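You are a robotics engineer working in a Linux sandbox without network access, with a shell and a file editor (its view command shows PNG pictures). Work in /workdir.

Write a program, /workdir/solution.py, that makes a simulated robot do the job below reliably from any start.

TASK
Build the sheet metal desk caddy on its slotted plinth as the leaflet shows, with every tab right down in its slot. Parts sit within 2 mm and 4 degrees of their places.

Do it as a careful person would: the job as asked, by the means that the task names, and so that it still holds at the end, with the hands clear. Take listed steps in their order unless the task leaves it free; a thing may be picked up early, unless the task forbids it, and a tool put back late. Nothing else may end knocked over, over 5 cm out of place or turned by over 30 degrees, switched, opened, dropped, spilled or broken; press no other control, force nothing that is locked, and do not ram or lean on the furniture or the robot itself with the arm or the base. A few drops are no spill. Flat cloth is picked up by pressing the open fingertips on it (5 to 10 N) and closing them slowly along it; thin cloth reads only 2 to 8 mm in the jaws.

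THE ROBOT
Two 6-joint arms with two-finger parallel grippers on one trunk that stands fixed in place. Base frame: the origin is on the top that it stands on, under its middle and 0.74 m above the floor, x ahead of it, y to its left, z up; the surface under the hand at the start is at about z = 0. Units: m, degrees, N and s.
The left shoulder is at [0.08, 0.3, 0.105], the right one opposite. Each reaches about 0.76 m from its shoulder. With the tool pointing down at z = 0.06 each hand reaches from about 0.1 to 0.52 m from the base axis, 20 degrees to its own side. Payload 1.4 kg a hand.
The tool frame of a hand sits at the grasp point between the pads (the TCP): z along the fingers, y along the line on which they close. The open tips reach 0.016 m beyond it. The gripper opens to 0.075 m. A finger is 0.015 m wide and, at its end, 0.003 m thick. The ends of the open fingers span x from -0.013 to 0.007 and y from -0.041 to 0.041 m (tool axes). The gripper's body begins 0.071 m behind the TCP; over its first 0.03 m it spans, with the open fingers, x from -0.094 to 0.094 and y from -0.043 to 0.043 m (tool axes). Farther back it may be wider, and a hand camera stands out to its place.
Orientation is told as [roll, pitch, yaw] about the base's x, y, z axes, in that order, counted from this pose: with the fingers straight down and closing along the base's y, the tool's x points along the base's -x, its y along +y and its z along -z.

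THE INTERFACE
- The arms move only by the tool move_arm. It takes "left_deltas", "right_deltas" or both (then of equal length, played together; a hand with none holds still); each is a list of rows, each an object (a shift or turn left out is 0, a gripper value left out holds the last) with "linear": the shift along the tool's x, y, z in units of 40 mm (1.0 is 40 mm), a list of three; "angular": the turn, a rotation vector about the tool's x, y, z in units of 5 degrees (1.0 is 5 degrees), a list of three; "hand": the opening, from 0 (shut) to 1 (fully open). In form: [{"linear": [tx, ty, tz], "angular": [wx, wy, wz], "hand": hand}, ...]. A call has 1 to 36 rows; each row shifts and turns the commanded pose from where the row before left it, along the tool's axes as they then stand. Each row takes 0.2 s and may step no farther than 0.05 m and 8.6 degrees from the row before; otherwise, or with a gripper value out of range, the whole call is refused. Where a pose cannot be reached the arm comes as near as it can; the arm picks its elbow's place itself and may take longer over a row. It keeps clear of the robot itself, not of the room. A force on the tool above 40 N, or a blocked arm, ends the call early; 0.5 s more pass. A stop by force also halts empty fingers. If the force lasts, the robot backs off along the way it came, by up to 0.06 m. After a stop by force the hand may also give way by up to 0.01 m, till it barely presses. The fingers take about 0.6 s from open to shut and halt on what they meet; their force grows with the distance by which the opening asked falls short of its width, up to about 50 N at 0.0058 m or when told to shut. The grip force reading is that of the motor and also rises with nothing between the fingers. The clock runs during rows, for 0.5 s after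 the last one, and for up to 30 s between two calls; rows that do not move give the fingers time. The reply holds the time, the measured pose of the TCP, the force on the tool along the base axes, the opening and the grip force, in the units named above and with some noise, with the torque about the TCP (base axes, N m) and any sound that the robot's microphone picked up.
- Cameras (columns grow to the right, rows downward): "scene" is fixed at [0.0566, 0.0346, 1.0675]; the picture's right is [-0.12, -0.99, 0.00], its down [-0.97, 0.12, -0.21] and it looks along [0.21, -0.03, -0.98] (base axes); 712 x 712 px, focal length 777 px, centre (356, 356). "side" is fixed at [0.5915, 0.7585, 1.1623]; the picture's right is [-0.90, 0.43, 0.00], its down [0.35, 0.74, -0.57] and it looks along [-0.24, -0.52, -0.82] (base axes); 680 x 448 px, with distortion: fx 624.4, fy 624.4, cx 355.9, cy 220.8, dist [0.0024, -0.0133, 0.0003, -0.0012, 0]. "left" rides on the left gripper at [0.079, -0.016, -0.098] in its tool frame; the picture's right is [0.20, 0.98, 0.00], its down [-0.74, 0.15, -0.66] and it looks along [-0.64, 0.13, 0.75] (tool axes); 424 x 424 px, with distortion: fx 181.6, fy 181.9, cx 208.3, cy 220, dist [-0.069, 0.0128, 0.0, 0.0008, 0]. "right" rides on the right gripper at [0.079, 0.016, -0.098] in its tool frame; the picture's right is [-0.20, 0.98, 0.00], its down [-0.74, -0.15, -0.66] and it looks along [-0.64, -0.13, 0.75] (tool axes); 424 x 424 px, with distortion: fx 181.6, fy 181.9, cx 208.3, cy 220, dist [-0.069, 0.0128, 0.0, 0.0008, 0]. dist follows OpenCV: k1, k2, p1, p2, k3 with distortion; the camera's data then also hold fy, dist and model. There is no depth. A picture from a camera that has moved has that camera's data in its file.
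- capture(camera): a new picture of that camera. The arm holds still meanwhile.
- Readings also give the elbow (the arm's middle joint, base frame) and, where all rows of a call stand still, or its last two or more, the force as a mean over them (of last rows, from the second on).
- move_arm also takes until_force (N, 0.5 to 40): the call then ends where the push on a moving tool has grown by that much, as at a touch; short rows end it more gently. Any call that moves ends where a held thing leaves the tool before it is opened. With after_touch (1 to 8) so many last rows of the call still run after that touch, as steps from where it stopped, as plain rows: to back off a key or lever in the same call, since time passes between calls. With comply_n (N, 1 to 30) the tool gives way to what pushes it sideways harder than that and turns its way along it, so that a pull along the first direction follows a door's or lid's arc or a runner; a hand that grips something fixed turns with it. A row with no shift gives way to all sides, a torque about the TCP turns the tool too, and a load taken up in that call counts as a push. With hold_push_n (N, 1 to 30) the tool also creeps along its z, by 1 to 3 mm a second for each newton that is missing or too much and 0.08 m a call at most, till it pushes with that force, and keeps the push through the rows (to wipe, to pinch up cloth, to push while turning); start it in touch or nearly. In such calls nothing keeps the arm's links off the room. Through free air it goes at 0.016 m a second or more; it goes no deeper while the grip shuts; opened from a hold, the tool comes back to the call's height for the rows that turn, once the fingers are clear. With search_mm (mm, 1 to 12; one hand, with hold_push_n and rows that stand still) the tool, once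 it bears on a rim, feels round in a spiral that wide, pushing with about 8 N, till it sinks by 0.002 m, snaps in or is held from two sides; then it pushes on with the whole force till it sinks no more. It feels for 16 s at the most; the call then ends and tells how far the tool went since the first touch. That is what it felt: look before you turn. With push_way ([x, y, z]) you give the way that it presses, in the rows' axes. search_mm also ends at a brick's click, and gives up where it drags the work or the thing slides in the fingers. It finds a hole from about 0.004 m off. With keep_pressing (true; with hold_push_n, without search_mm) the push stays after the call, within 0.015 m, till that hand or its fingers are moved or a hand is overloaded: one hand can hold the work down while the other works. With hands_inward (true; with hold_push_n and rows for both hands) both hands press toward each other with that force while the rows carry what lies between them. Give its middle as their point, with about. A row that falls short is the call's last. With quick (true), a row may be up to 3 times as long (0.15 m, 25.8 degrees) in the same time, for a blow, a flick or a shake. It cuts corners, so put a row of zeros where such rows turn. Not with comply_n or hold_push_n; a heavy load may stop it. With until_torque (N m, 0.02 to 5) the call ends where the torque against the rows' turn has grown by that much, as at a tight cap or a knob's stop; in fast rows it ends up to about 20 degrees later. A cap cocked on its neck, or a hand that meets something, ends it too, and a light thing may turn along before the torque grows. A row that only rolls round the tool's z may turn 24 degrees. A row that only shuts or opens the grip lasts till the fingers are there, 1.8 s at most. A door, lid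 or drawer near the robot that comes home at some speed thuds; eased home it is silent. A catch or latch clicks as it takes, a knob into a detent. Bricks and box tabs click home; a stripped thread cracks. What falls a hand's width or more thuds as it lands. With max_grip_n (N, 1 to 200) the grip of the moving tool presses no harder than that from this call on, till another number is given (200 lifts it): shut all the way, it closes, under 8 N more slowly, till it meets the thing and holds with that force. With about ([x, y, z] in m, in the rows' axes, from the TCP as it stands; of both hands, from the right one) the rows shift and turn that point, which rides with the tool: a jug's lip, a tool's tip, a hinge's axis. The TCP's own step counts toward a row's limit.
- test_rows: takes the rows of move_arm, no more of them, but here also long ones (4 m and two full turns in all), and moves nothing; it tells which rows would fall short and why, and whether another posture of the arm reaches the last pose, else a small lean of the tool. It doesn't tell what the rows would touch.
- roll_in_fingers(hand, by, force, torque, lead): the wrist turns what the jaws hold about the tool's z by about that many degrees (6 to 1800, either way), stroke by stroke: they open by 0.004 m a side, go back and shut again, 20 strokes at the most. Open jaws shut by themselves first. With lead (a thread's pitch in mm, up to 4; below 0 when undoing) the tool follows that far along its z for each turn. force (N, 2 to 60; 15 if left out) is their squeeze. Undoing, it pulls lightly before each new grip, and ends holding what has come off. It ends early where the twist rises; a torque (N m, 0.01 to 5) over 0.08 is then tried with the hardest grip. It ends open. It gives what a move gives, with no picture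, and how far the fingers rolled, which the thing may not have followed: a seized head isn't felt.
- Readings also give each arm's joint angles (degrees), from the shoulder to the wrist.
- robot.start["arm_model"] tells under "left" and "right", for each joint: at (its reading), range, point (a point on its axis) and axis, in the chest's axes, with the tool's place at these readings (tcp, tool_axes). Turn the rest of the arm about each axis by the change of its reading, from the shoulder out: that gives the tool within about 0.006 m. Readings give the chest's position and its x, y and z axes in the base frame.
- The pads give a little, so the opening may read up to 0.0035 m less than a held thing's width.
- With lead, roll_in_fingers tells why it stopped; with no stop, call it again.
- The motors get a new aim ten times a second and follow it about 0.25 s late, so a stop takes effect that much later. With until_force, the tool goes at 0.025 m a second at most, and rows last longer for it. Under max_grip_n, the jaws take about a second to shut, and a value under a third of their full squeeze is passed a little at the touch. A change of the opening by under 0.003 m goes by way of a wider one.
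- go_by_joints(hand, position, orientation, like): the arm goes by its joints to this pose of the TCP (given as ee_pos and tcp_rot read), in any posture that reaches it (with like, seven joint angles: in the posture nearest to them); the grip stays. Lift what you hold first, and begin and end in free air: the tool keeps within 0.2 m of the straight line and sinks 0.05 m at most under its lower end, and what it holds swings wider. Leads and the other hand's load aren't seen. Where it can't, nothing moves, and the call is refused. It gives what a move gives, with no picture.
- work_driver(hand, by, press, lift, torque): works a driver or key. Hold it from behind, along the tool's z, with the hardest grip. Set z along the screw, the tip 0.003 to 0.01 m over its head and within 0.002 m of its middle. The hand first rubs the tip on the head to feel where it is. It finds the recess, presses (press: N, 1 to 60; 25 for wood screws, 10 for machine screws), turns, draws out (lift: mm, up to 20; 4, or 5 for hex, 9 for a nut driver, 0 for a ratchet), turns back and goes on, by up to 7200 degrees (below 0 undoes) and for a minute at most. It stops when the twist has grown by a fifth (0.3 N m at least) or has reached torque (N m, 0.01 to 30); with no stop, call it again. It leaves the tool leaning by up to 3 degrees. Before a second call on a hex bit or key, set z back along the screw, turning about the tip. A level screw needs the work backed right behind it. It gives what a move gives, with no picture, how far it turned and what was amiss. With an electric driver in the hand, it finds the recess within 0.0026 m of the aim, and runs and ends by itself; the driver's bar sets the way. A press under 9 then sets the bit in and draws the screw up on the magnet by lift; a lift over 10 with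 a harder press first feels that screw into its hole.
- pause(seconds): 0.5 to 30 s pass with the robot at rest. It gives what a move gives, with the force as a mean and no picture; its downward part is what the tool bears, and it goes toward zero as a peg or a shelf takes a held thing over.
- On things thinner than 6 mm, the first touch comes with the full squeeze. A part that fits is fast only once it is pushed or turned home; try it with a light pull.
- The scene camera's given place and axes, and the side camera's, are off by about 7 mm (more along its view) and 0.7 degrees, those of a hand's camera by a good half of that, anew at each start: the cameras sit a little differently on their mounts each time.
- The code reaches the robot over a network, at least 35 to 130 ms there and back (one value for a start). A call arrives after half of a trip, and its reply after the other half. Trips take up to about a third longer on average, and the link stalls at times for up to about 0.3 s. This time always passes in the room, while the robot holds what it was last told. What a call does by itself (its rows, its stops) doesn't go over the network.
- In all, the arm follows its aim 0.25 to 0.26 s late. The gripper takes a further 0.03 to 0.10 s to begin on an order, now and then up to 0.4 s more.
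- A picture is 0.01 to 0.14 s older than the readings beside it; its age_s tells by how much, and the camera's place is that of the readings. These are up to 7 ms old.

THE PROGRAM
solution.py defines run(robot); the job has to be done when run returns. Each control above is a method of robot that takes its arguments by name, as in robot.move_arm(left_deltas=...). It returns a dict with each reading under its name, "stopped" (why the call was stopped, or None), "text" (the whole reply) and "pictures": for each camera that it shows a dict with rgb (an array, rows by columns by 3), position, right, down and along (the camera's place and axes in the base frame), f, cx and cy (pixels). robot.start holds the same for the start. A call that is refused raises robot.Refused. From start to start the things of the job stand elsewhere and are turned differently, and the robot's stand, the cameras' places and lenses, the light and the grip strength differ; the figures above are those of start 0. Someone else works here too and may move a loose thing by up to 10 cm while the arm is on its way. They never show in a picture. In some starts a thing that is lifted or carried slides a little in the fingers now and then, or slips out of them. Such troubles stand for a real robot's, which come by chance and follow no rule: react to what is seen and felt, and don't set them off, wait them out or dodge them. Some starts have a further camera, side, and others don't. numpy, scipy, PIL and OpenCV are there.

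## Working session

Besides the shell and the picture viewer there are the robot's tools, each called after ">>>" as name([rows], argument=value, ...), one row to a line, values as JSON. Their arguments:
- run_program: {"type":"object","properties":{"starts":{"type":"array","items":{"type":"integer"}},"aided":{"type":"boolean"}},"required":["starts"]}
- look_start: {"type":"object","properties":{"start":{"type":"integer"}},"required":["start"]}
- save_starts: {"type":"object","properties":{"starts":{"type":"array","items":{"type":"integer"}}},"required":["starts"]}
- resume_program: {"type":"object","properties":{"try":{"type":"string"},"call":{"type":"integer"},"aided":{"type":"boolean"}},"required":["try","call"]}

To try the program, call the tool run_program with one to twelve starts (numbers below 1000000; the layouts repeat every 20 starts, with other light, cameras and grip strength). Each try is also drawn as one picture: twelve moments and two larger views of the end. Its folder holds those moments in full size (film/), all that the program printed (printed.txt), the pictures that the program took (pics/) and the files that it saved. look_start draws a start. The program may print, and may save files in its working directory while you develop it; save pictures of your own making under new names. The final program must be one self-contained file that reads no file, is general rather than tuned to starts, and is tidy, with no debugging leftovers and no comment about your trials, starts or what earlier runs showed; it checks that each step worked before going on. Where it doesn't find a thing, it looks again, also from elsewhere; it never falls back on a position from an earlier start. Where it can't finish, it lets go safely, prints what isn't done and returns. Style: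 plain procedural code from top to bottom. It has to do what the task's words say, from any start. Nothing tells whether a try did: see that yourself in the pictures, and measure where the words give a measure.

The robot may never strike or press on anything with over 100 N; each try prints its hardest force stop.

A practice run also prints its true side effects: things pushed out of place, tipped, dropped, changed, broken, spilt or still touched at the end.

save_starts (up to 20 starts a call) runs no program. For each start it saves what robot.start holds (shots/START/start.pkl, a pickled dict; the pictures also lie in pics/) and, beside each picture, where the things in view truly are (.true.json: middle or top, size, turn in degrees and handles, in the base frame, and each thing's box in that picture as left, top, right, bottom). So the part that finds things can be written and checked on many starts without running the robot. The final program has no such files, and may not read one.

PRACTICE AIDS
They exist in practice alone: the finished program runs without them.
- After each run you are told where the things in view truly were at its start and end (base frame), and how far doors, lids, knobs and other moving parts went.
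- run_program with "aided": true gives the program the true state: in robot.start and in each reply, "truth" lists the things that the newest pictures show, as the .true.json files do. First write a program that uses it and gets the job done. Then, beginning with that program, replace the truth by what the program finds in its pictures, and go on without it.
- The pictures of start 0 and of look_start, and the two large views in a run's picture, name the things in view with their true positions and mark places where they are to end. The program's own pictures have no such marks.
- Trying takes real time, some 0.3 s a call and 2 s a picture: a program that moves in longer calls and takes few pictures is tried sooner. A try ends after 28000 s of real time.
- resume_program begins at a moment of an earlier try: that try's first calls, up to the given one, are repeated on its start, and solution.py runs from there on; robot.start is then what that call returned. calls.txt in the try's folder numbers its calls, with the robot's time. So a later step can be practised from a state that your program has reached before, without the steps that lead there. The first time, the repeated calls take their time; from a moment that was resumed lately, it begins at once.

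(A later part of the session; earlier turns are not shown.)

```bash
cd /workdir && cat src/h_job.py; cat dev/inject.py dev/wrap.py dev/build.py
```

```text
# ---------------------------------------------------------------- handling a part

# The joints that a lift leaves still are turned this far and back, so their friction always ends on one side.
SHAKE = np.array([0.6, 0, 0, 0, -0.9, 0.9]) * DEG


def failure(job, name, tool, reason):
    """The setback of a step that went wrong at this tool pose, which later tries will shun."""
    job["failed"][name].append(tool)
    if len(job["failed"][name]) > 1:
        job["upset"].add(name)
    return Setback(reason)


def best_fit(view, members, guess, known, screens, near, far):
    """The best fit from the guess and the near starts, and from the far ones until one matches well."""
    fits = [fit_body(view, members, guess, known, screens, (3, 2, 1.5, 1.2), start) for start in [guess, *near]]
    for start in far:
        if max(fit["share"] for fit in fits) > 0.8:
            break
        fits.append(fit_body(view, members, guess, known, screens, start=start))
    most = max(fit["count"] for fit in fits)
    return max(fits, key=lambda fit: fit["match"] * (fit["count"] > 0.6 * most))


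def has_slid(grasp, later):
    slide = untwist(inv(grasp) @ later)
    return bool(norm(slide[:3]) > 3 * MM or norm(slide[3:]) > 4 * DEG)


def see_held(job, view, screens=NO_SOLIDS):
    """Measures how the held part sits in the fingers; gives its fit, or None where it isn't there.

    What an earlier, fuller view told is kept, unless the part has plainly slid since.
    """
    held = job["held"]
    members, screens = [(MODEL[held["name"]], SAME)], np.concatenate([view["screens"], screens])
    to_camera, place = inv(job[held["hand"]]["mount"]), inv(held["grasp"])
    fit = best = held["best"]
    if best:
        give = inv(moved_to(spread(0.1, 0.1), inv(to_camera) @ best["pose"]))
        fit = fit_body(view, members, best["pose"], inv(2 * inv(best["info"]) + give), screens, (2, 1.5, 1.2))
    if not best or fit["match"] < 0.9 * held["match"] or fit["share"] < 0.55:
        slides = sorted(itertools.product((0, -3, 3, -7, 7), (0, 3, -3, 7, -7, 13), (0, -8, 8, -18, 18)),
                        key=lambda slide: norm(np.array(slide)))
        starts = [to_camera @ shift(x * MM, 0, z * MM) @ turn(1, angle * DEG) @ place for x, z, angle in slides]
        pinched = moved_to(spread(np.array([4, 0.6, 4]), np.array([0.7, 4, 0.7])), place)
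        fresh = best_fit(view, members, to_camera @ place, pinched, screens, starts[1:9], starts[9::2])
        for _ in range(2 * has_slid(held["grasp"], inv(fresh["pose"]) @ to_camera)):
            fresh = fit_body(view, members, fresh["pose"], pinched, screens, (3, 2, 1.5, 1.2))
        print("DEV fresh %.2f %.2f %d" % (fresh["match"], fresh["share"], fresh["count"]), fit and "was %.2f" % fit["match"])
        if not best or (fresh["match"] > fit["match"] + 0.1 and fresh["count"] > 0.9 * fit["count"]):
            fit = held["best"] = fresh
    held["match"] = fit["match"]
    print("DEV held %.2f %.2f %d" % (fit["match"], fit["share"], fit["count"]), dev(untwist(inv(to_camera) @ fit["pose"] @ inv(place))))
    if fit["share"] < 0.55 or fit["count"] < 20:
        return None
    held["grasp"] = inv(fit["pose"]) @ to_camera
    return fit


def see_assembly(job, view, screens):
    """Measures where the plinth stands; gives its fit, or None where it isn't near its last place."""
    plinth = job["pose"][PLINTH]
    guess = inv(view["pose"]) @ plinth
    starts = [guess @ shift(x * MM, y * MM) for x, y in itertools.product((0, -5, 5), repeat=2)]
    fit = best_fit(view, assembly_of(job), guess, resting(plinth, 4, 1.5, 2, 0.5),
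                   np.concatenate([view["screens"], screens]), [], starts)
    print("DEV asm %.2f %.2f %d" % (fit["match"], fit["share"], fit["count"]), dev(untwist(inv(guess) @ fit["pose"])))
    return fit if fit["share"] >= 0.55 and fit["count"] >= 30 else None


def jaw_opening(job, hand, name, way, width):
    """The opening that keeps the fingers farthest from both the part and its neighbours along a way."""
    gaps, room = np.arange(LOOSE, SPARE + 0.1 * MM, 0.5 * MM), surroundings(job, hand, [name])
    free = [min(gap, clearance(job[hand], way, width + 2 * gap, room).min()) for gap in gaps]
    print("DEV gap", gaps[np.argmax(free)] / MM, max(free) / MM)
    return width + 2 * gaps[np.argmax(free)]


def approach(job, name, plan):
    """Brings the open fingers before a part; gives its pose as their own camera sees it."""
    hand, grasp, width = plan["hand"], plan["grasp"], plan["width"]
    arm, planned = job[hand], job["pose"][name]
    way = way_out(arm, planned @ grasp)
    if not (park(job, other_hand(hand)) and travel(job, hand, way[-1], jaw_opening(job, hand, name, way, width))):
        raise failure(job, name, planned @ grasp, "the hand found no way to it")
    for _ in range(3):
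        near = [other for other in loose_parts(job) if other in job["pose"] and norm((job["pose"][other] - planned)[:3, 3]) < 0.2]
        seen = note_parts(job, look(job, hand), near).get(name)
        if seen is None:
            park(job, hand)
            del job["pose"][name]
            raise failure(job, name, planned @ grasp, "it doesn't show where it was")
        symmetry = min(MODEL[name]["alike"], key=lambda T: apart(seen @ T, planned))
        seen, known = seen @ symmetry, job["pose"][name] @ symmetry
        print("DEV pick", dev(untwist(inv(planned) @ seen)))
        if norm((known - planned)[:3, 3]) > 0.015 or apart(known, planned) > 0.06:
            raise Setback("it doesn't stand as it did")
        way, check = (way_out(arm, pose @ grasp, 0.5 * DEG) for pose in (seen, known))
        if np.isnan([way, check]).any() or clearance(arm, check, width + 2 * LOOSE, surroundings(job, hand, [name])).min() < -MM:
            raise failure(job, name, planned @ grasp, "there is no room for the hand")
        if short_of(arm, way[-1]) < 7 * MM:
            break
        play(job, hand, way[-1:])
    return seen


def pick(job, name, plan):
    """Takes a part off the table."""
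    hand, grasp, width = plan["hand"], plan["grasp"], plan["width"]
    arm, seen = job[hand], approach(job, name, plan)
    way = way_out(arm, seen @ grasp, 0.5 * DEG)
    stopped = play(job, hand, way[:2:-1]) or play(job, hand, way[2::-1], until_force=14)
    print("DEV down", dev(untwist(inv(seen @ grasp) @ tool_of(arm))))
    if short_of(arm, way[0]) > 3 * MM and not stopped:
        play(job, hand, way[:1], until_force=10)
        print("DEV down", dev(untwist(inv(seen @ grasp) @ tool_of(arm))))
    if short_of(arm, way[0]) < 7 * MM:
        set_jaws(job, hand, 0)
        if arm["opening"] > EMPTY and abs(arm["opening"] - width) < 5 * MM:
            # The jaws square the part up between them; it may be off only in their plane.
            off = untwist(inv(seen @ grasp) @ tool_of(arm)) * [1, 0, 1, 0, 1, 0]
            job["held"] = dict(name=name, hand=hand, grasp=grasp @ twist(off), width=width, best=None)
            del job["pose"][name]
            rise(job, hand, LIFT + 4 * MM)
            print("DEV lifted", arm["opening"])
            if see_held(job, look(job, hand)):
                return
            bear_down(job, hand, LIFT + 4 * MM)
            job["held"], job["pose"][name] = None, seen
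        set_jaws(job, hand, max(jaw_opening(job, hand, name, way, width), arm["opening"] + 2 * LOOSE))
    play(job, hand, way[1:])
    raise failure(job, name, seen @ grasp, "the fingers didn't get hold of it")


def sight(job):
    """The held part's pose in the frame of its nearest seat, from a new picture of both, less what it seems too high."""
    held = job["held"]
    name, arm = held["name"], job[held["hand"]]
    view = look(job, held["hand"])
    part = see_held(job, view, built_solids(job) @ view["pose"])
    if not part:
        raise failure(job, name, tool_of(arm), "it doesn't show in the fingers as it did")
    plinth = see_assembly(job, view, MODEL[name]["planes"] @ inv(part["pose"]))
    if not plinth:
        job["upset"].add(PLINTH)
        raise failure(job, name, tool_of(arm), "the plinth doesn't show where it was")
    move_assembly(job, view, plinth)
    poses = inv(plinth["pose"] @ inv(job["pose"][PLINTH]) @ seats(job, name)) @ part["pose"]
    pose = poses[np.argmax(poses[:, 0, 0])]
    eye = (pose @ inv(part["pose"]))[:3, 3] - [0, 0, MODEL[name]["height"] / 3]
    held["sight line"] = eye / max(eye[2], 0.5 * norm(eye))
    pose = shift(*(-held["too high"] * held["sight line"])) @ pose
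    held["anchor"] = pose @ held["grasp"] @ inv(tool_of(arm))
    print("DEV sight", dev(untwist(pose)), "tips", (tab_offsets(name, pose).mean(0) / MM).round(2), "F", arm["force"])
    return pose


def felt(job):
    """The held part's pose in the frame of its seat, by the readings since the last picture."""
    held = job["held"]
    return held["anchor"] @ tool_of(job[held["hand"]]) @ inv(held["grasp"])


def posture_for(job, pose):
    """The joint angles that bring the held part to a pose in the frame of its seat."""
    held, arm = job["held"], job[job["held"]["hand"]]
    q = joints_for(arm["base"], inv(held["anchor"]) @ pose @ held["grasp"])
    if np.isnan(q).any():
        raise failure(job, held["name"], tool_of(arm), "the arm doesn't reach its seat")
    return q


def tab_offsets(name, pose):
    """How far the tabs' tips are from their places, for a pose in the seat's frame."""
    return apply(pose, MODEL[name]["tips"]) - MODEL[name]["tips"]


def is_seated(name, pose):
    """Whether a pose in the seat's frame is that of a part with every tab right down."""
    offsets = tab_offsets(name, pose)
    return np.abs(offsets[:, :2]).max() < 2.5 * MM and offsets[:, 2].max() < 2.5 * MM and tilt_of(pose) < 2.5 * DEG


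def is_near(pose, mm, degrees):
    """Whether a pose in the seat's frame lies so near to straight over the slots."""
    return norm(pose[:2, 3]) < mm * MM and norm(untwist(pose)[3:]) < degrees * DEG


def check_grasp(job, planned):
    """Makes sure that the held part still sits in the fingers as it did when its way was planned."""
    if has_slid(planned, job["held"]["grasp"]):
        raise Setback("it has slid in the fingers")


def bear_down(job, hand, drop, force=2.0):
    """Lowers a hand by drop, and on in short steps until it bears on something with about this force."""
    arm, stalls = job[hand], 0
    for step in [drop] + [3.5 * MM] * 12:
        before = tool_of(arm)[2, 3]
        if rise(job, hand, -step, pace=4 * MM):
            break
        stalls = stalls + 1 if before - tool_of(arm)[2, 3] < 1 * MM else 0
        print("DEV   bear %.1f sank %.1f" % (step / MM, (before - tool_of(arm)[2, 3]) / MM), arm["force"])
        if arm["force"][2] > force + 7 or stalls > force / 2.5 + (arm["force"][2] < force):
            break


def ease_off(job, hand):
    """Takes a hand's weight off what it bears on, without lifting it."""
    arm = job[hand]
    level = tool_of(arm)[2, 3]
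    for _ in range(6):
        if arm["force"][2] < 2 or tool_of(arm)[2, 3] > level + 0.4 * MM:
            break
        rise(job, hand, max(2.5, arm["force"][2] - 2) * MM)


def hover(job, planned):
    """Brings the held part from beside its seat to just over its slots."""
    hand, pose = job["held"]["hand"], sight(job)
    check_grasp(job, planned)
    if not is_near(pose, 25, 20):
        raise failure(job, job["held"]["name"], tool_of(job[hand]), "it isn't beside its seat")
    for tries in range(4):
        if play(job, hand, [posture_for(job, shift(z=TAB + (8 if tries == 0 else 5) * MM))], pace=5 * MM):
            break
        print("DEV hover", dev(untwist(felt(job))))
        if is_near(felt(job), 1.5, 1.5) and felt(job)[2, 3] < TAB + 9 * MM:
            break


def tap_in(job, planned):
    """Sets the held part down on its slots, correcting each miss by sight, until it sits in them."""
    held = job["held"]
    name, hand, arm = held["name"], held["hand"], job[held["hand"]]
    # The pictures tell the slots' place only to a fraction of a millimetre; each miss rules out a little more.
    aims = np.array(list(itertools.product(np.arange(-2, 2.1, 0.2), repeat=2))) * MM
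    odds = 1 / (1 + (norm(aims + 0.35 * MM * unit(held["sight line"][:2])) / (0.8 * MM)) ** 2) ** 2
    window = np.exp(-(cdist(aims, aims) / (0.8 * MM)) ** 2)
    drop, levels = felt(job)[2, 3] - TAB + 3 * MM, []
    for misses in range(12):
        bear_down(job, hand, drop)
        pose = sight(job)
        for force in (5, 8, 11):
            if not is_near(pose, 8, 6) or is_seated(name, pose) or tab_offsets(name, pose)[:, 2].mean() > TAB - 2.5 * MM:
                break
            play(job, hand, [posture_for(job, shift(z=pose[2, 3] - 2 * MM))])
            bear_down(job, hand, 2 * MM, force)
            pose = sight(job)
        if is_seated(name, pose):
            print("DEV seated after", misses, "misses")
            return
        check_grasp(job, planned)
        if not is_near(pose, 8, 6):
            break
        tips = tab_offsets(name, pose)
        # The tabs stand on the plinth, which settles what the picture leaves open along its line of sight.
        height = (tips[:, 2].min() + tips[:, 2].mean()) / 2
        allowed = held["too high"]
        if height + allowed > TAB - 2.5 * MM:
            levels.append(height + allowed)
            held["too high"] = np.clip(0.8 * (np.median(levels) - TAB), -1 * MM, 4 * MM)
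        miss = (tips.mean(0) - (held["too high"] - allowed) * held["sight line"])[:2]
        odds *= 1 - 0.7 * np.exp(-(np.abs(aims - miss).max(1) / (0.5 * MM)) ** 4)
        step = 0.7 * (aims[np.argmax(window @ odds)] - miss)
        tabs = shift(*(MODEL[name]["tips"] + tips).mean(0))
        lift = max(TAB - height, 0) + max(arm["force"][2], 0) / 0.8 * MM + 9 * MM
        q = posture_for(job, shift(*step, lift) @ tabs @ twist(np.r_[0, 0, 0, -0.6 * untwist(pose)[3:]]) @ inv(tabs) @ pose)
        print("DEV miss", (miss / MM).round(2), "step", (step / MM).round(2), "lift %.1f" % (lift / MM))
        play(job, hand, [q + SHAKE], pace=5 * MM)
        for _ in range(4):
            if felt(job)[2, 3] < max(pose[2, 3], TAB) + 2 * MM:
                rise(job, hand, 4 * MM)
        drop = felt(job)[2, 3] - max(pose[2, 3], TAB - 1 * MM) + 1 * MM
        print("DEV   up", dev(untwist(felt(job))))
        play(job, hand, [joints_for(arm["base"], shift(z=-5 * MM) @ tool_of(arm)) - SHAKE], pace=3 * MM)
    raise failure(job, name, tool_of(arm), "its tabs didn't find their slots")


def release(job):
    """Lets go of the held part where it stands, and draws the hand off it."""
    held = job["held"]
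    name, hand, arm = held["name"], held["hand"], job[held["hand"]]
    ease_off(job, hand)
    way = way_out(arm, tool_of(arm), -1 * DEG)
    way = np.vstack([arm["q"], way[1:][np.isfinite(way[1:, 0])]])
    job["held"], job["pose"][name] = None, tool_of(arm) @ inv(held["grasp"])
    set_jaws(job, hand, jaw_opening(job, hand, name, way, held["width"]))
    play(job, hand, way)


def shows_seated(job, view, name):
    """Whether a picture shows a built part in its slots; along the line of sight it tells less than across it."""
    model, rest = MODEL[name], dict(job, placed=[other for other in job["placed"] if other != name])
    plinth = see_assembly(rest, view, model["planes"] @ inv(job["pose"][name]) @ view["pose"])
    if not plinth:
        return False
    to_camera = plinth["pose"] @ inv(job["pose"][PLINTH])
    seat, screens = to_camera @ job["pose"][name], np.concatenate([view["screens"], built_solids(rest) @ inv(to_camera)])
    part = best_fit(view, [(model, SAME)], seat, spread(3, 2), screens, [seat @ shift(z=z) for z in (TAB / 2, TAB)], [])
    wanted, found = apply(np.array([seat, part["pose"]]), model["middle"])[:, 0]
    across, along = norm(np.cross(found - wanted, unit(wanted))), (found - wanted) @ unit(wanted)
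    angle = norm(untwist(inv(seat) @ part["pose"])[3:])
    print("DEV check", name, "%.2f %d across %.1f along %.1f angle %.1f" % (part["share"], part["count"], across / MM, along / MM, angle / DEG), dev(untwist(inv(seat) @ part["pose"])))
    return part["share"] > 0.55 and part["count"] >= 20 and across < 2 * MM and abs(along) < 6 * MM and angle < 4 * DEG


def check_seats(job, names, view):
    """Makes sure that built parts sit in their slots, from more sides if need be; any that don't count as loose."""
    doubtful = [name for name in names if not shows_seated(job, view, name)]
    while doubtful:
        name = doubtful[0]
        for view in close_views(job, apply(job["pose"][name], MODEL[name]["hull"][1::2] * [1.2, 1.2, 1]), 4):
            doubtful = [other for other in doubtful if not shows_seated(job, view, other)]
            if name not in doubtful:
                break
        else:
            print(f"The {name} doesn't show in its slots.")
            doubtful.remove(name)
            job["placed"].remove(name)
            job["upset"] |= {name, PLINTH}


def seat_part(job, seat):
    """Carries the held part to its seat and leaves it there."""
    held = job["held"]
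    name, hand, arm, planned = held["name"], held["hand"], job[held["hand"]], held["grasp"]
    if not travel(job, hand, leaned_out(arm, staging(job, name, seat) @ planned, 0.5 * DEG)):
        raise failure(job, name, seat @ planned, "the hand found no way to its seat")
    held["too high"] = 0.0
    try:
        hover(job, planned)
        tap_in(job, planned)
    except Setback:
        if job["held"]:
            held["best"] = None
            rise(job, hand, max(0, seat[2, 3] + LIFT + 8 * MM - (tool_of(arm) @ inv(held["grasp"]))[2, 3]))
        raise
    release(job)
    job["pose"][name] = min(seats(job, name), key=lambda pose: apart(pose, seat))
    job["placed"].append(name)
    check_seats(job, [name], look(job, hand))


def put_down(job, spot):
    """Stands or lays the held part on the table."""
    held = job["held"]
    name, hand, arm = held["name"], held["hand"], job[held["hand"]]
    if not travel(job, hand, leaned_out(arm, shift(z=LIFT) @ spot @ held["grasp"], 0.5 * DEG)):
        raise failure(job, name, spot @ held["grasp"], "the hand found no way to a free place")
    if not see_held(job, look(job, hand)) or not stands(spot):
        job["upset"].add(name)
    for height in (8 * MM, 4 * MM):
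        play(job, hand, [leaned_out(arm, shift(z=height) @ spot @ held["grasp"], -1 * DEG)], pace=6 * MM)
    bear_down(job, hand, 6 * MM)
    release(job)


# ---------------------------------------------------------------- the job

def next_step(job, name):
    plan = plan_part(job, name)
    if not plan:
        raise Stuck(f"no grasp takes the {name} to its seat")
    print("DEV plan", name, plan["hand"], plan["width"], dev(untwist(plan["grasp"] @ FINGERS_DOWN)), plan["seat"], plan["pose"][:3, 3].round(3), "%.1f" % plan["cost"], "t", job["reply"]["clock"])
    return plan


def build_in(job, name):
    """Takes one part from wherever it is to its seat."""
    for _ in range(20):
        try:
            if not job["held"] or PLINTH in job["upset"]:
                take_stock(job)
            if not job["held"]:
                if name not in job["pose"]:
                    raise Stuck(f"the {name} is nowhere to be seen")
                pick(job, name, next_step(job, name))
            plan = next_step(job, name)
            (seat_part if plan["seat"] else put_down)(job, plan["pose"])
        except Setback as reason:
            print(f"The {name}: {reason}.")
        if name in job["placed"]:
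            return
    raise Stuck(f"the {name} won't go into its seat")


def build(job):
    """Builds the parts in, in the leaflet's order, and looks the whole over."""
    for _ in range(3):
        for name in loose_parts(job):
            build_in(job, name)
        park_both(job)
        for view in close_views(job, apply(job["pose"][PLINTH], block(-100, 100, -50, 50, 90, 90)), 1):
            check_seats(job, job["placed"], view)
        if not loose_parts(job):
            return
    raise Stuck("the parts don't stay in their slots")


def let_go(job):
    """Sets the held part down on a free place, or else on whatever lies under it."""
    held = job["held"]
    name, hand, arm = held["name"], held["hand"], job[held["hand"]]
    room, (spots, costs) = surroundings(job, hand), free_spots(job, name, MODEL[name]["rests"])
    for spot in spots[np.argsort(costs + 4 * apart(spots @ held["grasp"], tool_of(arm)))]:
        if np.isfinite(access(job, hand, name, room, spot, held["grasp"][None], held["width"], False, 1 * DEG)[0]):
            with contextlib.suppress(Setback):
                put_down(job, spot)
            break
    if job["held"]:
        with contextlib.suppress(Setback):
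            rise(job, hand, -apply(tool_of(arm) @ inv(held["grasp"]), MODEL[name]["hull"])[:, 2].min(), until_force=10)
            release(job)


def run(robot):
    job = set_out(robot)
    try:
        survey(job)
        build(job)
        print("The caddy is built.")
    except (Stuck, robot.Refused) as reason:
        print(f"Stopped: {reason}. Not built in:", ", ".join(name for name in DESIGN if name not in job["placed"]))
        if job["held"]:
            let_go(job)
    park_both(job)
# practice only: lets go of a carried part on its way, to rehearse the recovery
import numpy as np
def install(sol,R,pr):
    seed=int(abs(R.start['pictures']['scene']['position'][0])*1e6+abs(R.start['left_ee_pos'][2])*1e4);rng=np.random.default_rng(seed)
    names=list(sol.DESIGN);todo=set(rng.choice(names,3,replace=False));pr('DEV inject',seed,todo)
    send=sol.send
    def send2(job,hand,rows,**o):
        h=sol.held_by(job,hand)
        if h and h['name'] in todo and len(rows)>8 and job.get('_travel'):
            todo.discard(h['name']);k=int(rng.uniform(.15,1)*len(rows));rows=[dict(r) for r in rows[:k+2]]
            rows[max(k-2,0)]['hand']=float(min((h['width']+.012)/.075,1))
            sol.take_readings(job,job['robot'].move_arm(**{hand+'_deltas':rows[:36]}))
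            pr('INJECT drop',h['name'],'%d/%d'%(k,len(rows)),(sol.tool_of(job[hand])@sol.inv(h['grasp']))[:3,3].round(3))
            return send(job,hand,[{'hand':0.0},{},{}])
        return send(job,hand,rows,**o)
    sol.send=send2
    travel=sol.travel
    def travel2(job,*a,**k):
        job['_travel']=True
        try: return travel(job,*a,**k)
        finally: job['_travel']=False
    sol.travel=travel2
import sys,os,pickle,time,traceback,io
sys.path.insert(0,'/workdir/dev')
import sol
from lib0 import Log
def run(robot):
    R=Log(robot);t0=time.process_time()
    import builtins,collections
    P=builtins.print;F=open('dev.txt','w');said=[]
    def pr(*a,**k):
        P('[%d]'%(len(R.L)-1),*a,file=F,flush=True)
        if not str(a[0]).startswith(('DEV','====')): said.append('[%d] '%(len(R.L)-1)+' '.join(map(str,a)))
    sol.print=pr
    def dump(job): pickle.dump({k:v for k,v in job.items() if k!='robot'},open('job_%d.pkl'%(len(R.L)-1),'wb'))
    bi=sol.build_in
    def build_in(job,name):
        dump(job)
        pr('==== BUILD',name,'cpu %.0f'%(time.process_time()-t0))
        return bi(job,name)
    sol.build_in=build_in
    for f in ('hover','locate_parts'):
        def g(job,*a,_f=getattr(sol,f),**k): dump(job);return _f(job,*a,**k)
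        setattr(sol,f,g)
    if os.path.exists('/workdir/dev/inject.py'):
        import inject;inject.install(sol,R,pr)
    try: sol.run(R)
    finally:
        R.save();P('\n'.join(said[:8]+(['...']+said[-2:] if len(said)>10 else said[8:])));P('cpu %.0f calls %d'%(time.process_time()-t0,len(R.L)))
import glob,sys,os
src=''.join(open(f).read() for f in sorted(glob.glob('/workdir/src/*.py'))).rstrip()+'\n'
if not os.path.exists('/workdir/dev/sol.py') or open('/workdir/dev/sol.py').read()!=src:
    open('/workdir/dev/sol.%d'%os.getpid(),'w').write(src);os.replace('/workdir/dev/sol.%d'%os.getpid(),'/workdir/dev/sol.py')
```

```bash
cd /workdir && mv dev/inject.py dev/inject_off.py && python dev/build.py && cp dev/wrap.py solution.py && rm -rf /tmp/src_021 && cp -r src /tmp/src_021
```

```text
(no output)
```

>>> run_program(starts=[17,18,19,20,21,22,33,34])

```text
start 17: the program ran to its end; ended at 414 s after 267 calls; force stops 0; side effects: none; picture: runs/021_start17/film.png
truly, at the start (base frame, m): slotted plinth middle [0.246, -0.135, 0.009], turned 95.0 degrees; tall letter pocket middle [0.376, 0.128, 0.047], turned -163.0 degrees; note pocket middle [0.265, -0.314, 0.029], turned -9.0 degrees; tall pen tube middle [0.418, -0.093, 0.049], turned 128.0 degrees; middle pen tube middle [0.377, 0.293, 0.039], turned -29.0 degrees; short pen tube middle [0.287, -0.597, 0.029], turned 153.0 degrees; clip well middle [0.147, 0.158, 0.016], turned 69.0 degrees; ticket pocket middle [0.366, -0.352, 0.023], turned 118.0 degrees; leaflet middle [0.604, -0.107, 0.133], turned -91.0 degrees; end stop middle [0.318, 0.628, 0.047], turned -90.0 degrees; longest green die segment middle [0.403, 0.64, 0.044], turned -90.0 degrees
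truly, at the end (base frame, m): slotted plinth middle [0.246, -0.135, 0.009], turned 95.0 degrees; tall letter pocket middle [0.225, -0.195, 0.057], turned 95.0 degrees; note pocket middle [0.273, -0.191, 0.039], turned 95.0 degrees; tall pen tube middle [0.214, -0.126, 0.059], turned 95.0 degrees; middle pen tube middle [0.211, -0.09, 0.049], turned -85.0 degrees; short pen tube middle [0.208, -0.054, 0.039], turned -175.0 degrees; clip well middle [0.269, -0.115, 0.026], turned 95.0 degrees; ticket pocket middle [0.266, -0.058, 0.033], turned 96.0 degrees
[150] The middle pen tube: it doesn't stand as it did.
[197] The short pen tube: it has slid in the fingers.
[266] The caddy is built.
cpu 65 calls 268

start 18: the program ran to its end; ended at 458 s after 282 calls; force stops 0; side effects: none; picture: runs/021_start18/film.png
truly, at the start (base frame, m): slotted plinth middle [0.343, -0.139, 0.009], turned 66.0 degrees; tall letter pocket middle [0.228, 0.238, 0.047], turned -50.0 degrees; note pocket middle [0.175, 0.01, 0.029], turned -90.0 degrees; tall pen tube middle [0.351, -0.347, 0.049], turned 7.0 degrees; middle pen tube middle [0.288, 0.06, 0.039], turned 155.0 degrees; short pen tube middle [0.159, -0.423, 0.029], turned 45.0 degrees; clip well middle [0.311, 0.135, 0.016], turned 180.0 degrees; ticket pocket middle [0.193, -0.207, 0.023], turned -38.0 degrees; leaflet middle [0.573, -0.048, 0.133], turned -91.0 degrees; end stop middle [0.268, 0.678, 0.047], turned -90.0 degrees
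truly, at the end (base frame, m): slotted plinth middle [0.343, -0.139, 0.009], turned 66.0 degrees; tall letter pocket middle [0.295, -0.182, 0.057], turned 66.0 degrees; note pocket middle [0.338, -0.201, 0.039], turned 66.0 degrees; tall pen tube middle [0.319, -0.116, 0.059], turned -24.0 degrees; middle pen tube middle [0.334, -0.083, 0.049], turned 156.0 degrees; short pen tube middle [0.349, -0.05, 0.039], turned 155.0 degrees; clip well middle [0.373, -0.134, 0.026], turned 65.0 degrees; ticket pocket middle [0.398, -0.082, 0.033], turned 66.0 degrees; end stop middle [0.268, 0.678, 0.047], turned -90.0 degrees; short green die segment middle [0.267, 0.742, 0.044], turned -90.0 degrees
[118] The tall pen tube: it slipped out of the fingers.
[281] The caddy is built.
cpu 96 calls 283

start 19: the program ran to its end; ended at 443 s after 300 calls; force stops 0; side effects: none; picture: runs/021_start19/film.png
truly, at the start (base frame, m): slotted plinth middle [0.336, 0.087, 0.009], turned -119.0 degrees; tall letter pocket middle [0.161, 0.441, 0.047], turned 97.0 degrees; note pocket middle [0.309, -0.287, 0.029], turned -19.0 degrees; tall pen tube middle [0.285, -0.189, 0.049], turned 14.0 degrees; middle pen tube middle [0.408, 0.319, 0.039], turned -1.0 degrees; short pen tube middle [0.374, -0.119, 0.029], turned 30.0 degrees; clip well middle [0.313, 0.275, 0.016], turned 93.0 degrees; ticket pocket middle [0.155, -0.036, 0.023], turned -28.0 degrees; leaflet middle [0.614, 0.068, 0.133], turned -88.0 degrees
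truly, at the end (base frame, m): slotted plinth middle [0.336, 0.087, 0.009], turned -119.0 degrees; tall letter pocket middle [0.387, 0.125, 0.057], turned -119.0 degrees; note pocket middle [0.345, 0.148, 0.039], turned -119.0 degrees; tall pen tube middle [0.357, 0.062, 0.059], turned 61.0 degrees; middle pen tube middle [0.341, 0.03, 0.049], turned -29.0 degrees; short pen tube middle [0.323, -0.002, 0.039], turned 61.0 degrees; clip well middle [0.306, 0.083, 0.026], turned 61.0 degrees; ticket pocket middle [0.277, 0.034, 0.033], turned -119.0 degrees
[299] The caddy is built.
cpu 81 calls 301

start 20: the program ran to its end; ended at 457 s after 301 calls; force stops 0; side effects: none; picture: runs/021_start20/film.png
truly, at the start (base frame, m): slotted plinth middle [0.247, 0.019, 0.009], turned -28.0 degrees; tall letter pocket middle [0.359, 0.397, 0.047], turned -65.0 degrees; note pocket middle [0.519, -0.236, 0.029], turned 78.0 degrees; tall pen tube middle [0.291, -0.234, 0.049], turned 64.0 degrees; middle pen tube middle [0.287, 0.218, 0.039], turned -174.0 degrees; short pen tube middle [0.422, -0.326, 0.029], turned -33.0 degrees; clip well middle [0.212, 0.222, 0.016], turned -75.0 degrees; ticket pocket middle [0.41, -0.165, 0.023], turned 133.0 degrees; leaflet middle [0.57, 0.094, 0.133], turned -87.0 degrees
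truly, at the end (base frame, m): slotted plinth middle [0.247, 0.019, 0.009], turned -28.0 degrees; tall letter pocket middle [0.208, 0.069, 0.057], turned -28.0 degrees; note pocket middle [0.186, 0.027, 0.039], turned -28.0 degrees; tall pen tube middle [0.272, 0.041, 0.059], turned -118.0 degrees; middle pen tube middle [0.304, 0.024, 0.049], turned 152.0 degrees; short pen tube middle [0.336, 0.008, 0.039], turned 62.0 degrees; clip well middle [0.252, -0.011, 0.026], turned -28.0 degrees; ticket pocket middle [0.302, -0.039, 0.033], turned -28.0 degrees
[216] The clip well: it doesn't stand as it did.
[300] The caddy is built.
cpu 73 calls 302

start 21: the program ran to its end; ended at 564 s after 360 calls; force stops 0; side effects: none; picture: runs/021_start21/film.png
truly, at the start (base frame, m): slotted plinth middle [0.388, -0.057, 0.009], turned 80.0 degrees; tall letter pocket middle [0.208, -0.069, 0.047], turned 78.0 degrees; note pocket middle [0.446, -0.516, 0.029], turned 31.0 degrees; tall pen tube middle [0.35, -0.31, 0.049], turned 5.0 degrees; middle pen tube middle [0.374, 0.168, 0.039], turned 31.0 degrees; short pen tube middle [0.26, -0.176, 0.029], turned -129.0 degrees; clip well middle [0.458, 0.196, 0.016], turned -141.0 degrees; ticket pocket middle [0.268, -0.27, 0.023], turned -113.0 degrees; leaflet middle [0.606, -0.092, 0.133], turned -89.0 degrees
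truly, at the end (base frame, m): slotted plinth middle [0.388, -0.057, 0.009], turned 80.0 degrees; tall letter pocket middle [0.352, -0.109, 0.057], turned 80.0 degrees; note pocket middle [0.399, -0.118, 0.039], turned 79.0 degrees; tall pen tube middle [0.36, -0.039, 0.059], turned -11.0 degrees; middle pen tube middle [0.366, -0.004, 0.049], turned -10.0 degrees; short pen tube middle [0.373, 0.031, 0.039], turned 80.0 degrees; clip well middle [0.416, -0.043, 0.026], turned 79.0 degrees; ticket pocket middle [0.428, 0.013, 0.033], turned 80.0 degrees; end stop middle [0.318, 0.678, 0.047], turned -90.0 degrees; longest green die segment middle [0.403, 0.69, 0.044], turned -90.0 degrees; short green die segment middle [0.317, 0.742, 0.044], turned -90.0 degrees
[219] The short pen tube: its tabs didn't find their slots.
[359] The caddy is built.
cpu 102 calls 361

start 22: the program ran to its end; ended at 400 s after 299 calls; force stops 0; side effects: none; picture: runs/021_start22/film.png
truly, at the start (base frame, m): slotted plinth middle [0.284, -0.051, 0.009], turned 40.0 degrees; tall letter pocket middle [0.381, 0.183, 0.047], turned 0.0 degrees; note pocket middle [0.421, -0.261, 0.029], turned 64.0 degrees; tall pen tube middle [0.366, -0.388, 0.049], turned -167.0 degrees; middle pen tube middle [0.22, 0.149, 0.039], turned -101.0 degrees; short pen tube middle [0.482, -0.553, 0.029], turned 43.0 degrees; clip well middle [0.366, 0.26, 0.016], turned -38.0 degrees; ticket pocket middle [0.483, -0.356, 0.023], turned 58.0 degrees; leaflet middle [0.628, -0.122, 0.133], turned -90.0 degrees; longest green die segment middle [0.403, 0.64, 0.044], turned -90.0 degrees
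truly, at the end (base frame, m): slotted plinth middle [0.284, -0.051, 0.009], turned 40.0 degrees; tall letter pocket middle [0.222, -0.068, 0.057], turned 40.0 degrees; note pocket middle [0.253, -0.105, 0.039], turned 40.0 degrees; tall pen tube middle [0.273, -0.019, 0.059], turned -49.0 degrees; middle pen tube middle [0.301, 0.004, 0.049], turned -140.0 degrees; short pen tube middle [0.328, 0.027, 0.039], turned -140.0 degrees; clip well middle [0.313, -0.059, 0.026], turned -140.0 degrees; ticket pocket middle [0.358, -0.023, 0.033], turned 40.0 degrees
[222] The clip well: it has slid in the fingers.
[298] The caddy is built.
cpu 62 calls 300

start 33: the program ran to its end; ended at 781 s after 358 calls; force stops 0; side effects: none; picture: runs/021_start33/film.png
truly, at the start (base frame, m): slotted plinth middle [0.35, -0.157, 0.009], turned -89.0 degrees; tall letter pocket middle [0.344, 0.037, 0.047], turned 156.0 degrees; note pocket middle [0.365, -0.381, 0.029], turned 140.0 degrees; tall pen tube middle [0.196, -0.246, 0.049], turned 34.0 degrees; middle pen tube middle [0.25, 0.147, 0.039], turned 115.0 degrees; short pen tube middle [0.434, -0.47, 0.029], turned 138.0 degrees; clip well middle [0.467, 0.255, 0.016], turned -176.0 degrees; ticket pocket middle [0.333, -0.539, 0.023], turned 80.0 degrees; leaflet middle [0.579, -0.048, 0.133], turned -90.0 degrees; end stop middle [0.318, 0.628, 0.047], turned -90.0 degrees; longest green die segment middle [0.403, 0.64, 0.044], turned -90.0 degrees; short green die segment middle [0.317, 0.692, 0.044], turned -90.0 degrees; spacer block middle [0.402, 0.702, 0.035], turned -90.0 degrees
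truly, at the end (base frame, m): slotted plinth middle [0.35, -0.157, 0.009], turned -89.0 degrees; tall letter pocket middle [0.376, -0.098, 0.057], turned -89.0 degrees; note pocket middle [0.328, -0.099, 0.039], turned -89.0 degrees; tall pen tube middle [0.381, -0.168, 0.059], turned -179.0 degrees; middle pen tube middle [0.382, -0.204, 0.049], turned -180.0 degrees; short pen tube middle [0.383, -0.24, 0.039], turned -179.0 degrees; clip well middle [0.326, -0.175, 0.026], turned -89.0 degrees; ticket pocket middle [0.325, -0.232, 0.033], turned -88.0 degrees; end stop middle [0.318, 0.628, 0.047], turned -90.0 degrees; longest green die segment middle [0.403, 0.64, 0.044], turned -90.0 degrees; short green die segment middle [0.317, 0.692, 0.044], turned -90.0 degrees; spacer block middle [0.402, 0.702, 0.035], turned -90.0 degrees; middle green die segment middle [0.317, 0.75, 0.044], turned -90.0 degrees
[357] The caddy is built.
cpu 290 calls 359

start 34: the program ran to its end; ended at 475 s after 298 calls; force stops 0; side effects: none; picture: runs/021_start34/film.png
truly, at the start (base frame, m): slotted plinth middle [0.211, -0.128, 0.009], turned 90.0 degrees; tall letter pocket middle [0.164, 0.094, 0.047], turned -133.0 degrees; note pocket middle [0.252, -0.327, 0.029], turned -121.0 degrees; tall pen tube middle [0.328, 0.038, 0.049], turned -22.0 degrees; middle pen tube middle [0.359, 0.177, 0.039], turned 99.0 degrees; short pen tube middle [0.01, -0.175, 0.029], turned -115.0 degrees; clip well middle [0.094, -0.108, 0.016], turned 3.0 degrees; ticket pocket middle [0.34, -0.097, 0.023], turned -104.0 degrees; leaflet middle [0.523, -0.13, 0.133], turned -91.0 degrees; longest green die segment middle [0.302, 0.69, 0.044], turned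 -90.0 degrees; end stop middle [0.217, 0.678, 0.047], turned -90.0 degrees
truly, at the end (base frame, m): slotted plinth middle [0.211, -0.128, 0.009], turned 90.0 degrees; tall letter pocket middle [0.185, -0.186, 0.057], turned 90.0 degrees; note pocket middle [0.233, -0.186, 0.039], turned 90.0 degrees; tall pen tube middle [0.181, -0.116, 0.059], turned -90.0 degrees; middle pen tube middle [0.18, -0.08, 0.049], turned 0.0 degrees; short pen tube middle [0.181, -0.044, 0.039], turned 180.0 degrees; clip well middle [0.236, -0.11, 0.026], turned -91.0 degrees; ticket pocket middle [0.238, -0.053, 0.033], turned 90.0 degrees; end stop middle [0.217, 0.678, 0.047], turned -90.0 degrees; leaflet middle [0.523, -0.13, 0.133], turned -91.0 degrees; longest green die segment middle [0.302, 0.69, 0.044], turned -90.0 degrees; short green die segment middle [0.217, 0.742, 0.044], turned -90.0 degrees; spacer block middle [0.302, 0.752, 0.035], turned -90.0 degrees
[297] The caddy is built.
cpu 89 calls 299
```

```bash
cd /workdir && ls runs/021_start17 | grep -v job_ && cat dev/chk.py | head -40; ls runs/021_start17/film; cat runs/021_start17/printed.txt | head
```

```text
calls.txt
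dev.txt
film
film.png
log.pkl
pics
printed.txt
solution.py
import sys;sys.path.insert(0,'dev')
from lib1 import *
import cv2,json
def pj(c,X):
    P=X-c['position'];z=P@c['along'];return np.stack([c['cx']+c['f']*(P@c['right'])/z,c['cy']+c['f']*(P@c['down'])/z],-1).astype(np.float32)
ims=[];tab=[]
for s in range(20):
    d=pickle.load(open(f'shots/{s}/start.pkl','rb'));c=d['pictures']['scene']
    t=[x for x in json.load(open(f'shots/{s}/pics/000_scene.true.json'))['things'] if x['name']=='leaflet'][0]
    T=tr(t['centre'][0],t['centre'][1],0)@Rz(np.radians(t['yaw']))
    u,v=np.meshgrid(np.linspace(-.23,.23,300),np.linspace(.32,-.02,220))
    X=np.dstack([u,-.0965+v*np.sin(.45),v*np.cos(.45)])@T[:3,:3].T+T[:3,3]
    p=pj(c,X);ims.append(cv2.remap(c['rgb'],p,None,cv2.INTER_LINEAR))
    if s in (8,16):
        y,x=np.meshgrid(np.linspace(1,-1,751),np.linspace(.9,-.3,451));p=pj(c,np.dstack([x,y,0*x]));im=cv2.remap(c['rgb'],p,None,cv2.INTER_LINEAR)
        for k in range(21):
            for j in range(13): cv2.circle(im,(int(k*37.5),int(j*37.5)),1 if (k!=10 or j!=9) else 3,(255,0,0),-1)
        tab.append(im)
a=np.vstack([np.hstack(ims[i:i+5]) for i in range(0,20,5)]);b=np.hstack(tab)[:,:1500]
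cv2.imwrite('v/a.png',np.vstack([a,b])[...,::-1])
im=cv2.imread('runs/004_start0/pics/012_left.png');Y=cv2.cvtColor(im,cv2.COLOR_BGR2YCrCb).astype(int)
print(Y[180,178:194].T);print(Y[180,224:238].T);print(Y[156:170,200].T)
00_0s.png
01_21s.png
02_44s.png
03_71s.png
04_90s.png
05_113s.png
06_143s.png
07_177s.png
08_219s.png
09_283s.png
10_350s.png
11_414s.png
[150] The middle pen tube: it doesn't stand as it did.
[197] The short pen tube: it has slid in the fingers.
[266] The caddy is built.
cpu 65 calls 268
```

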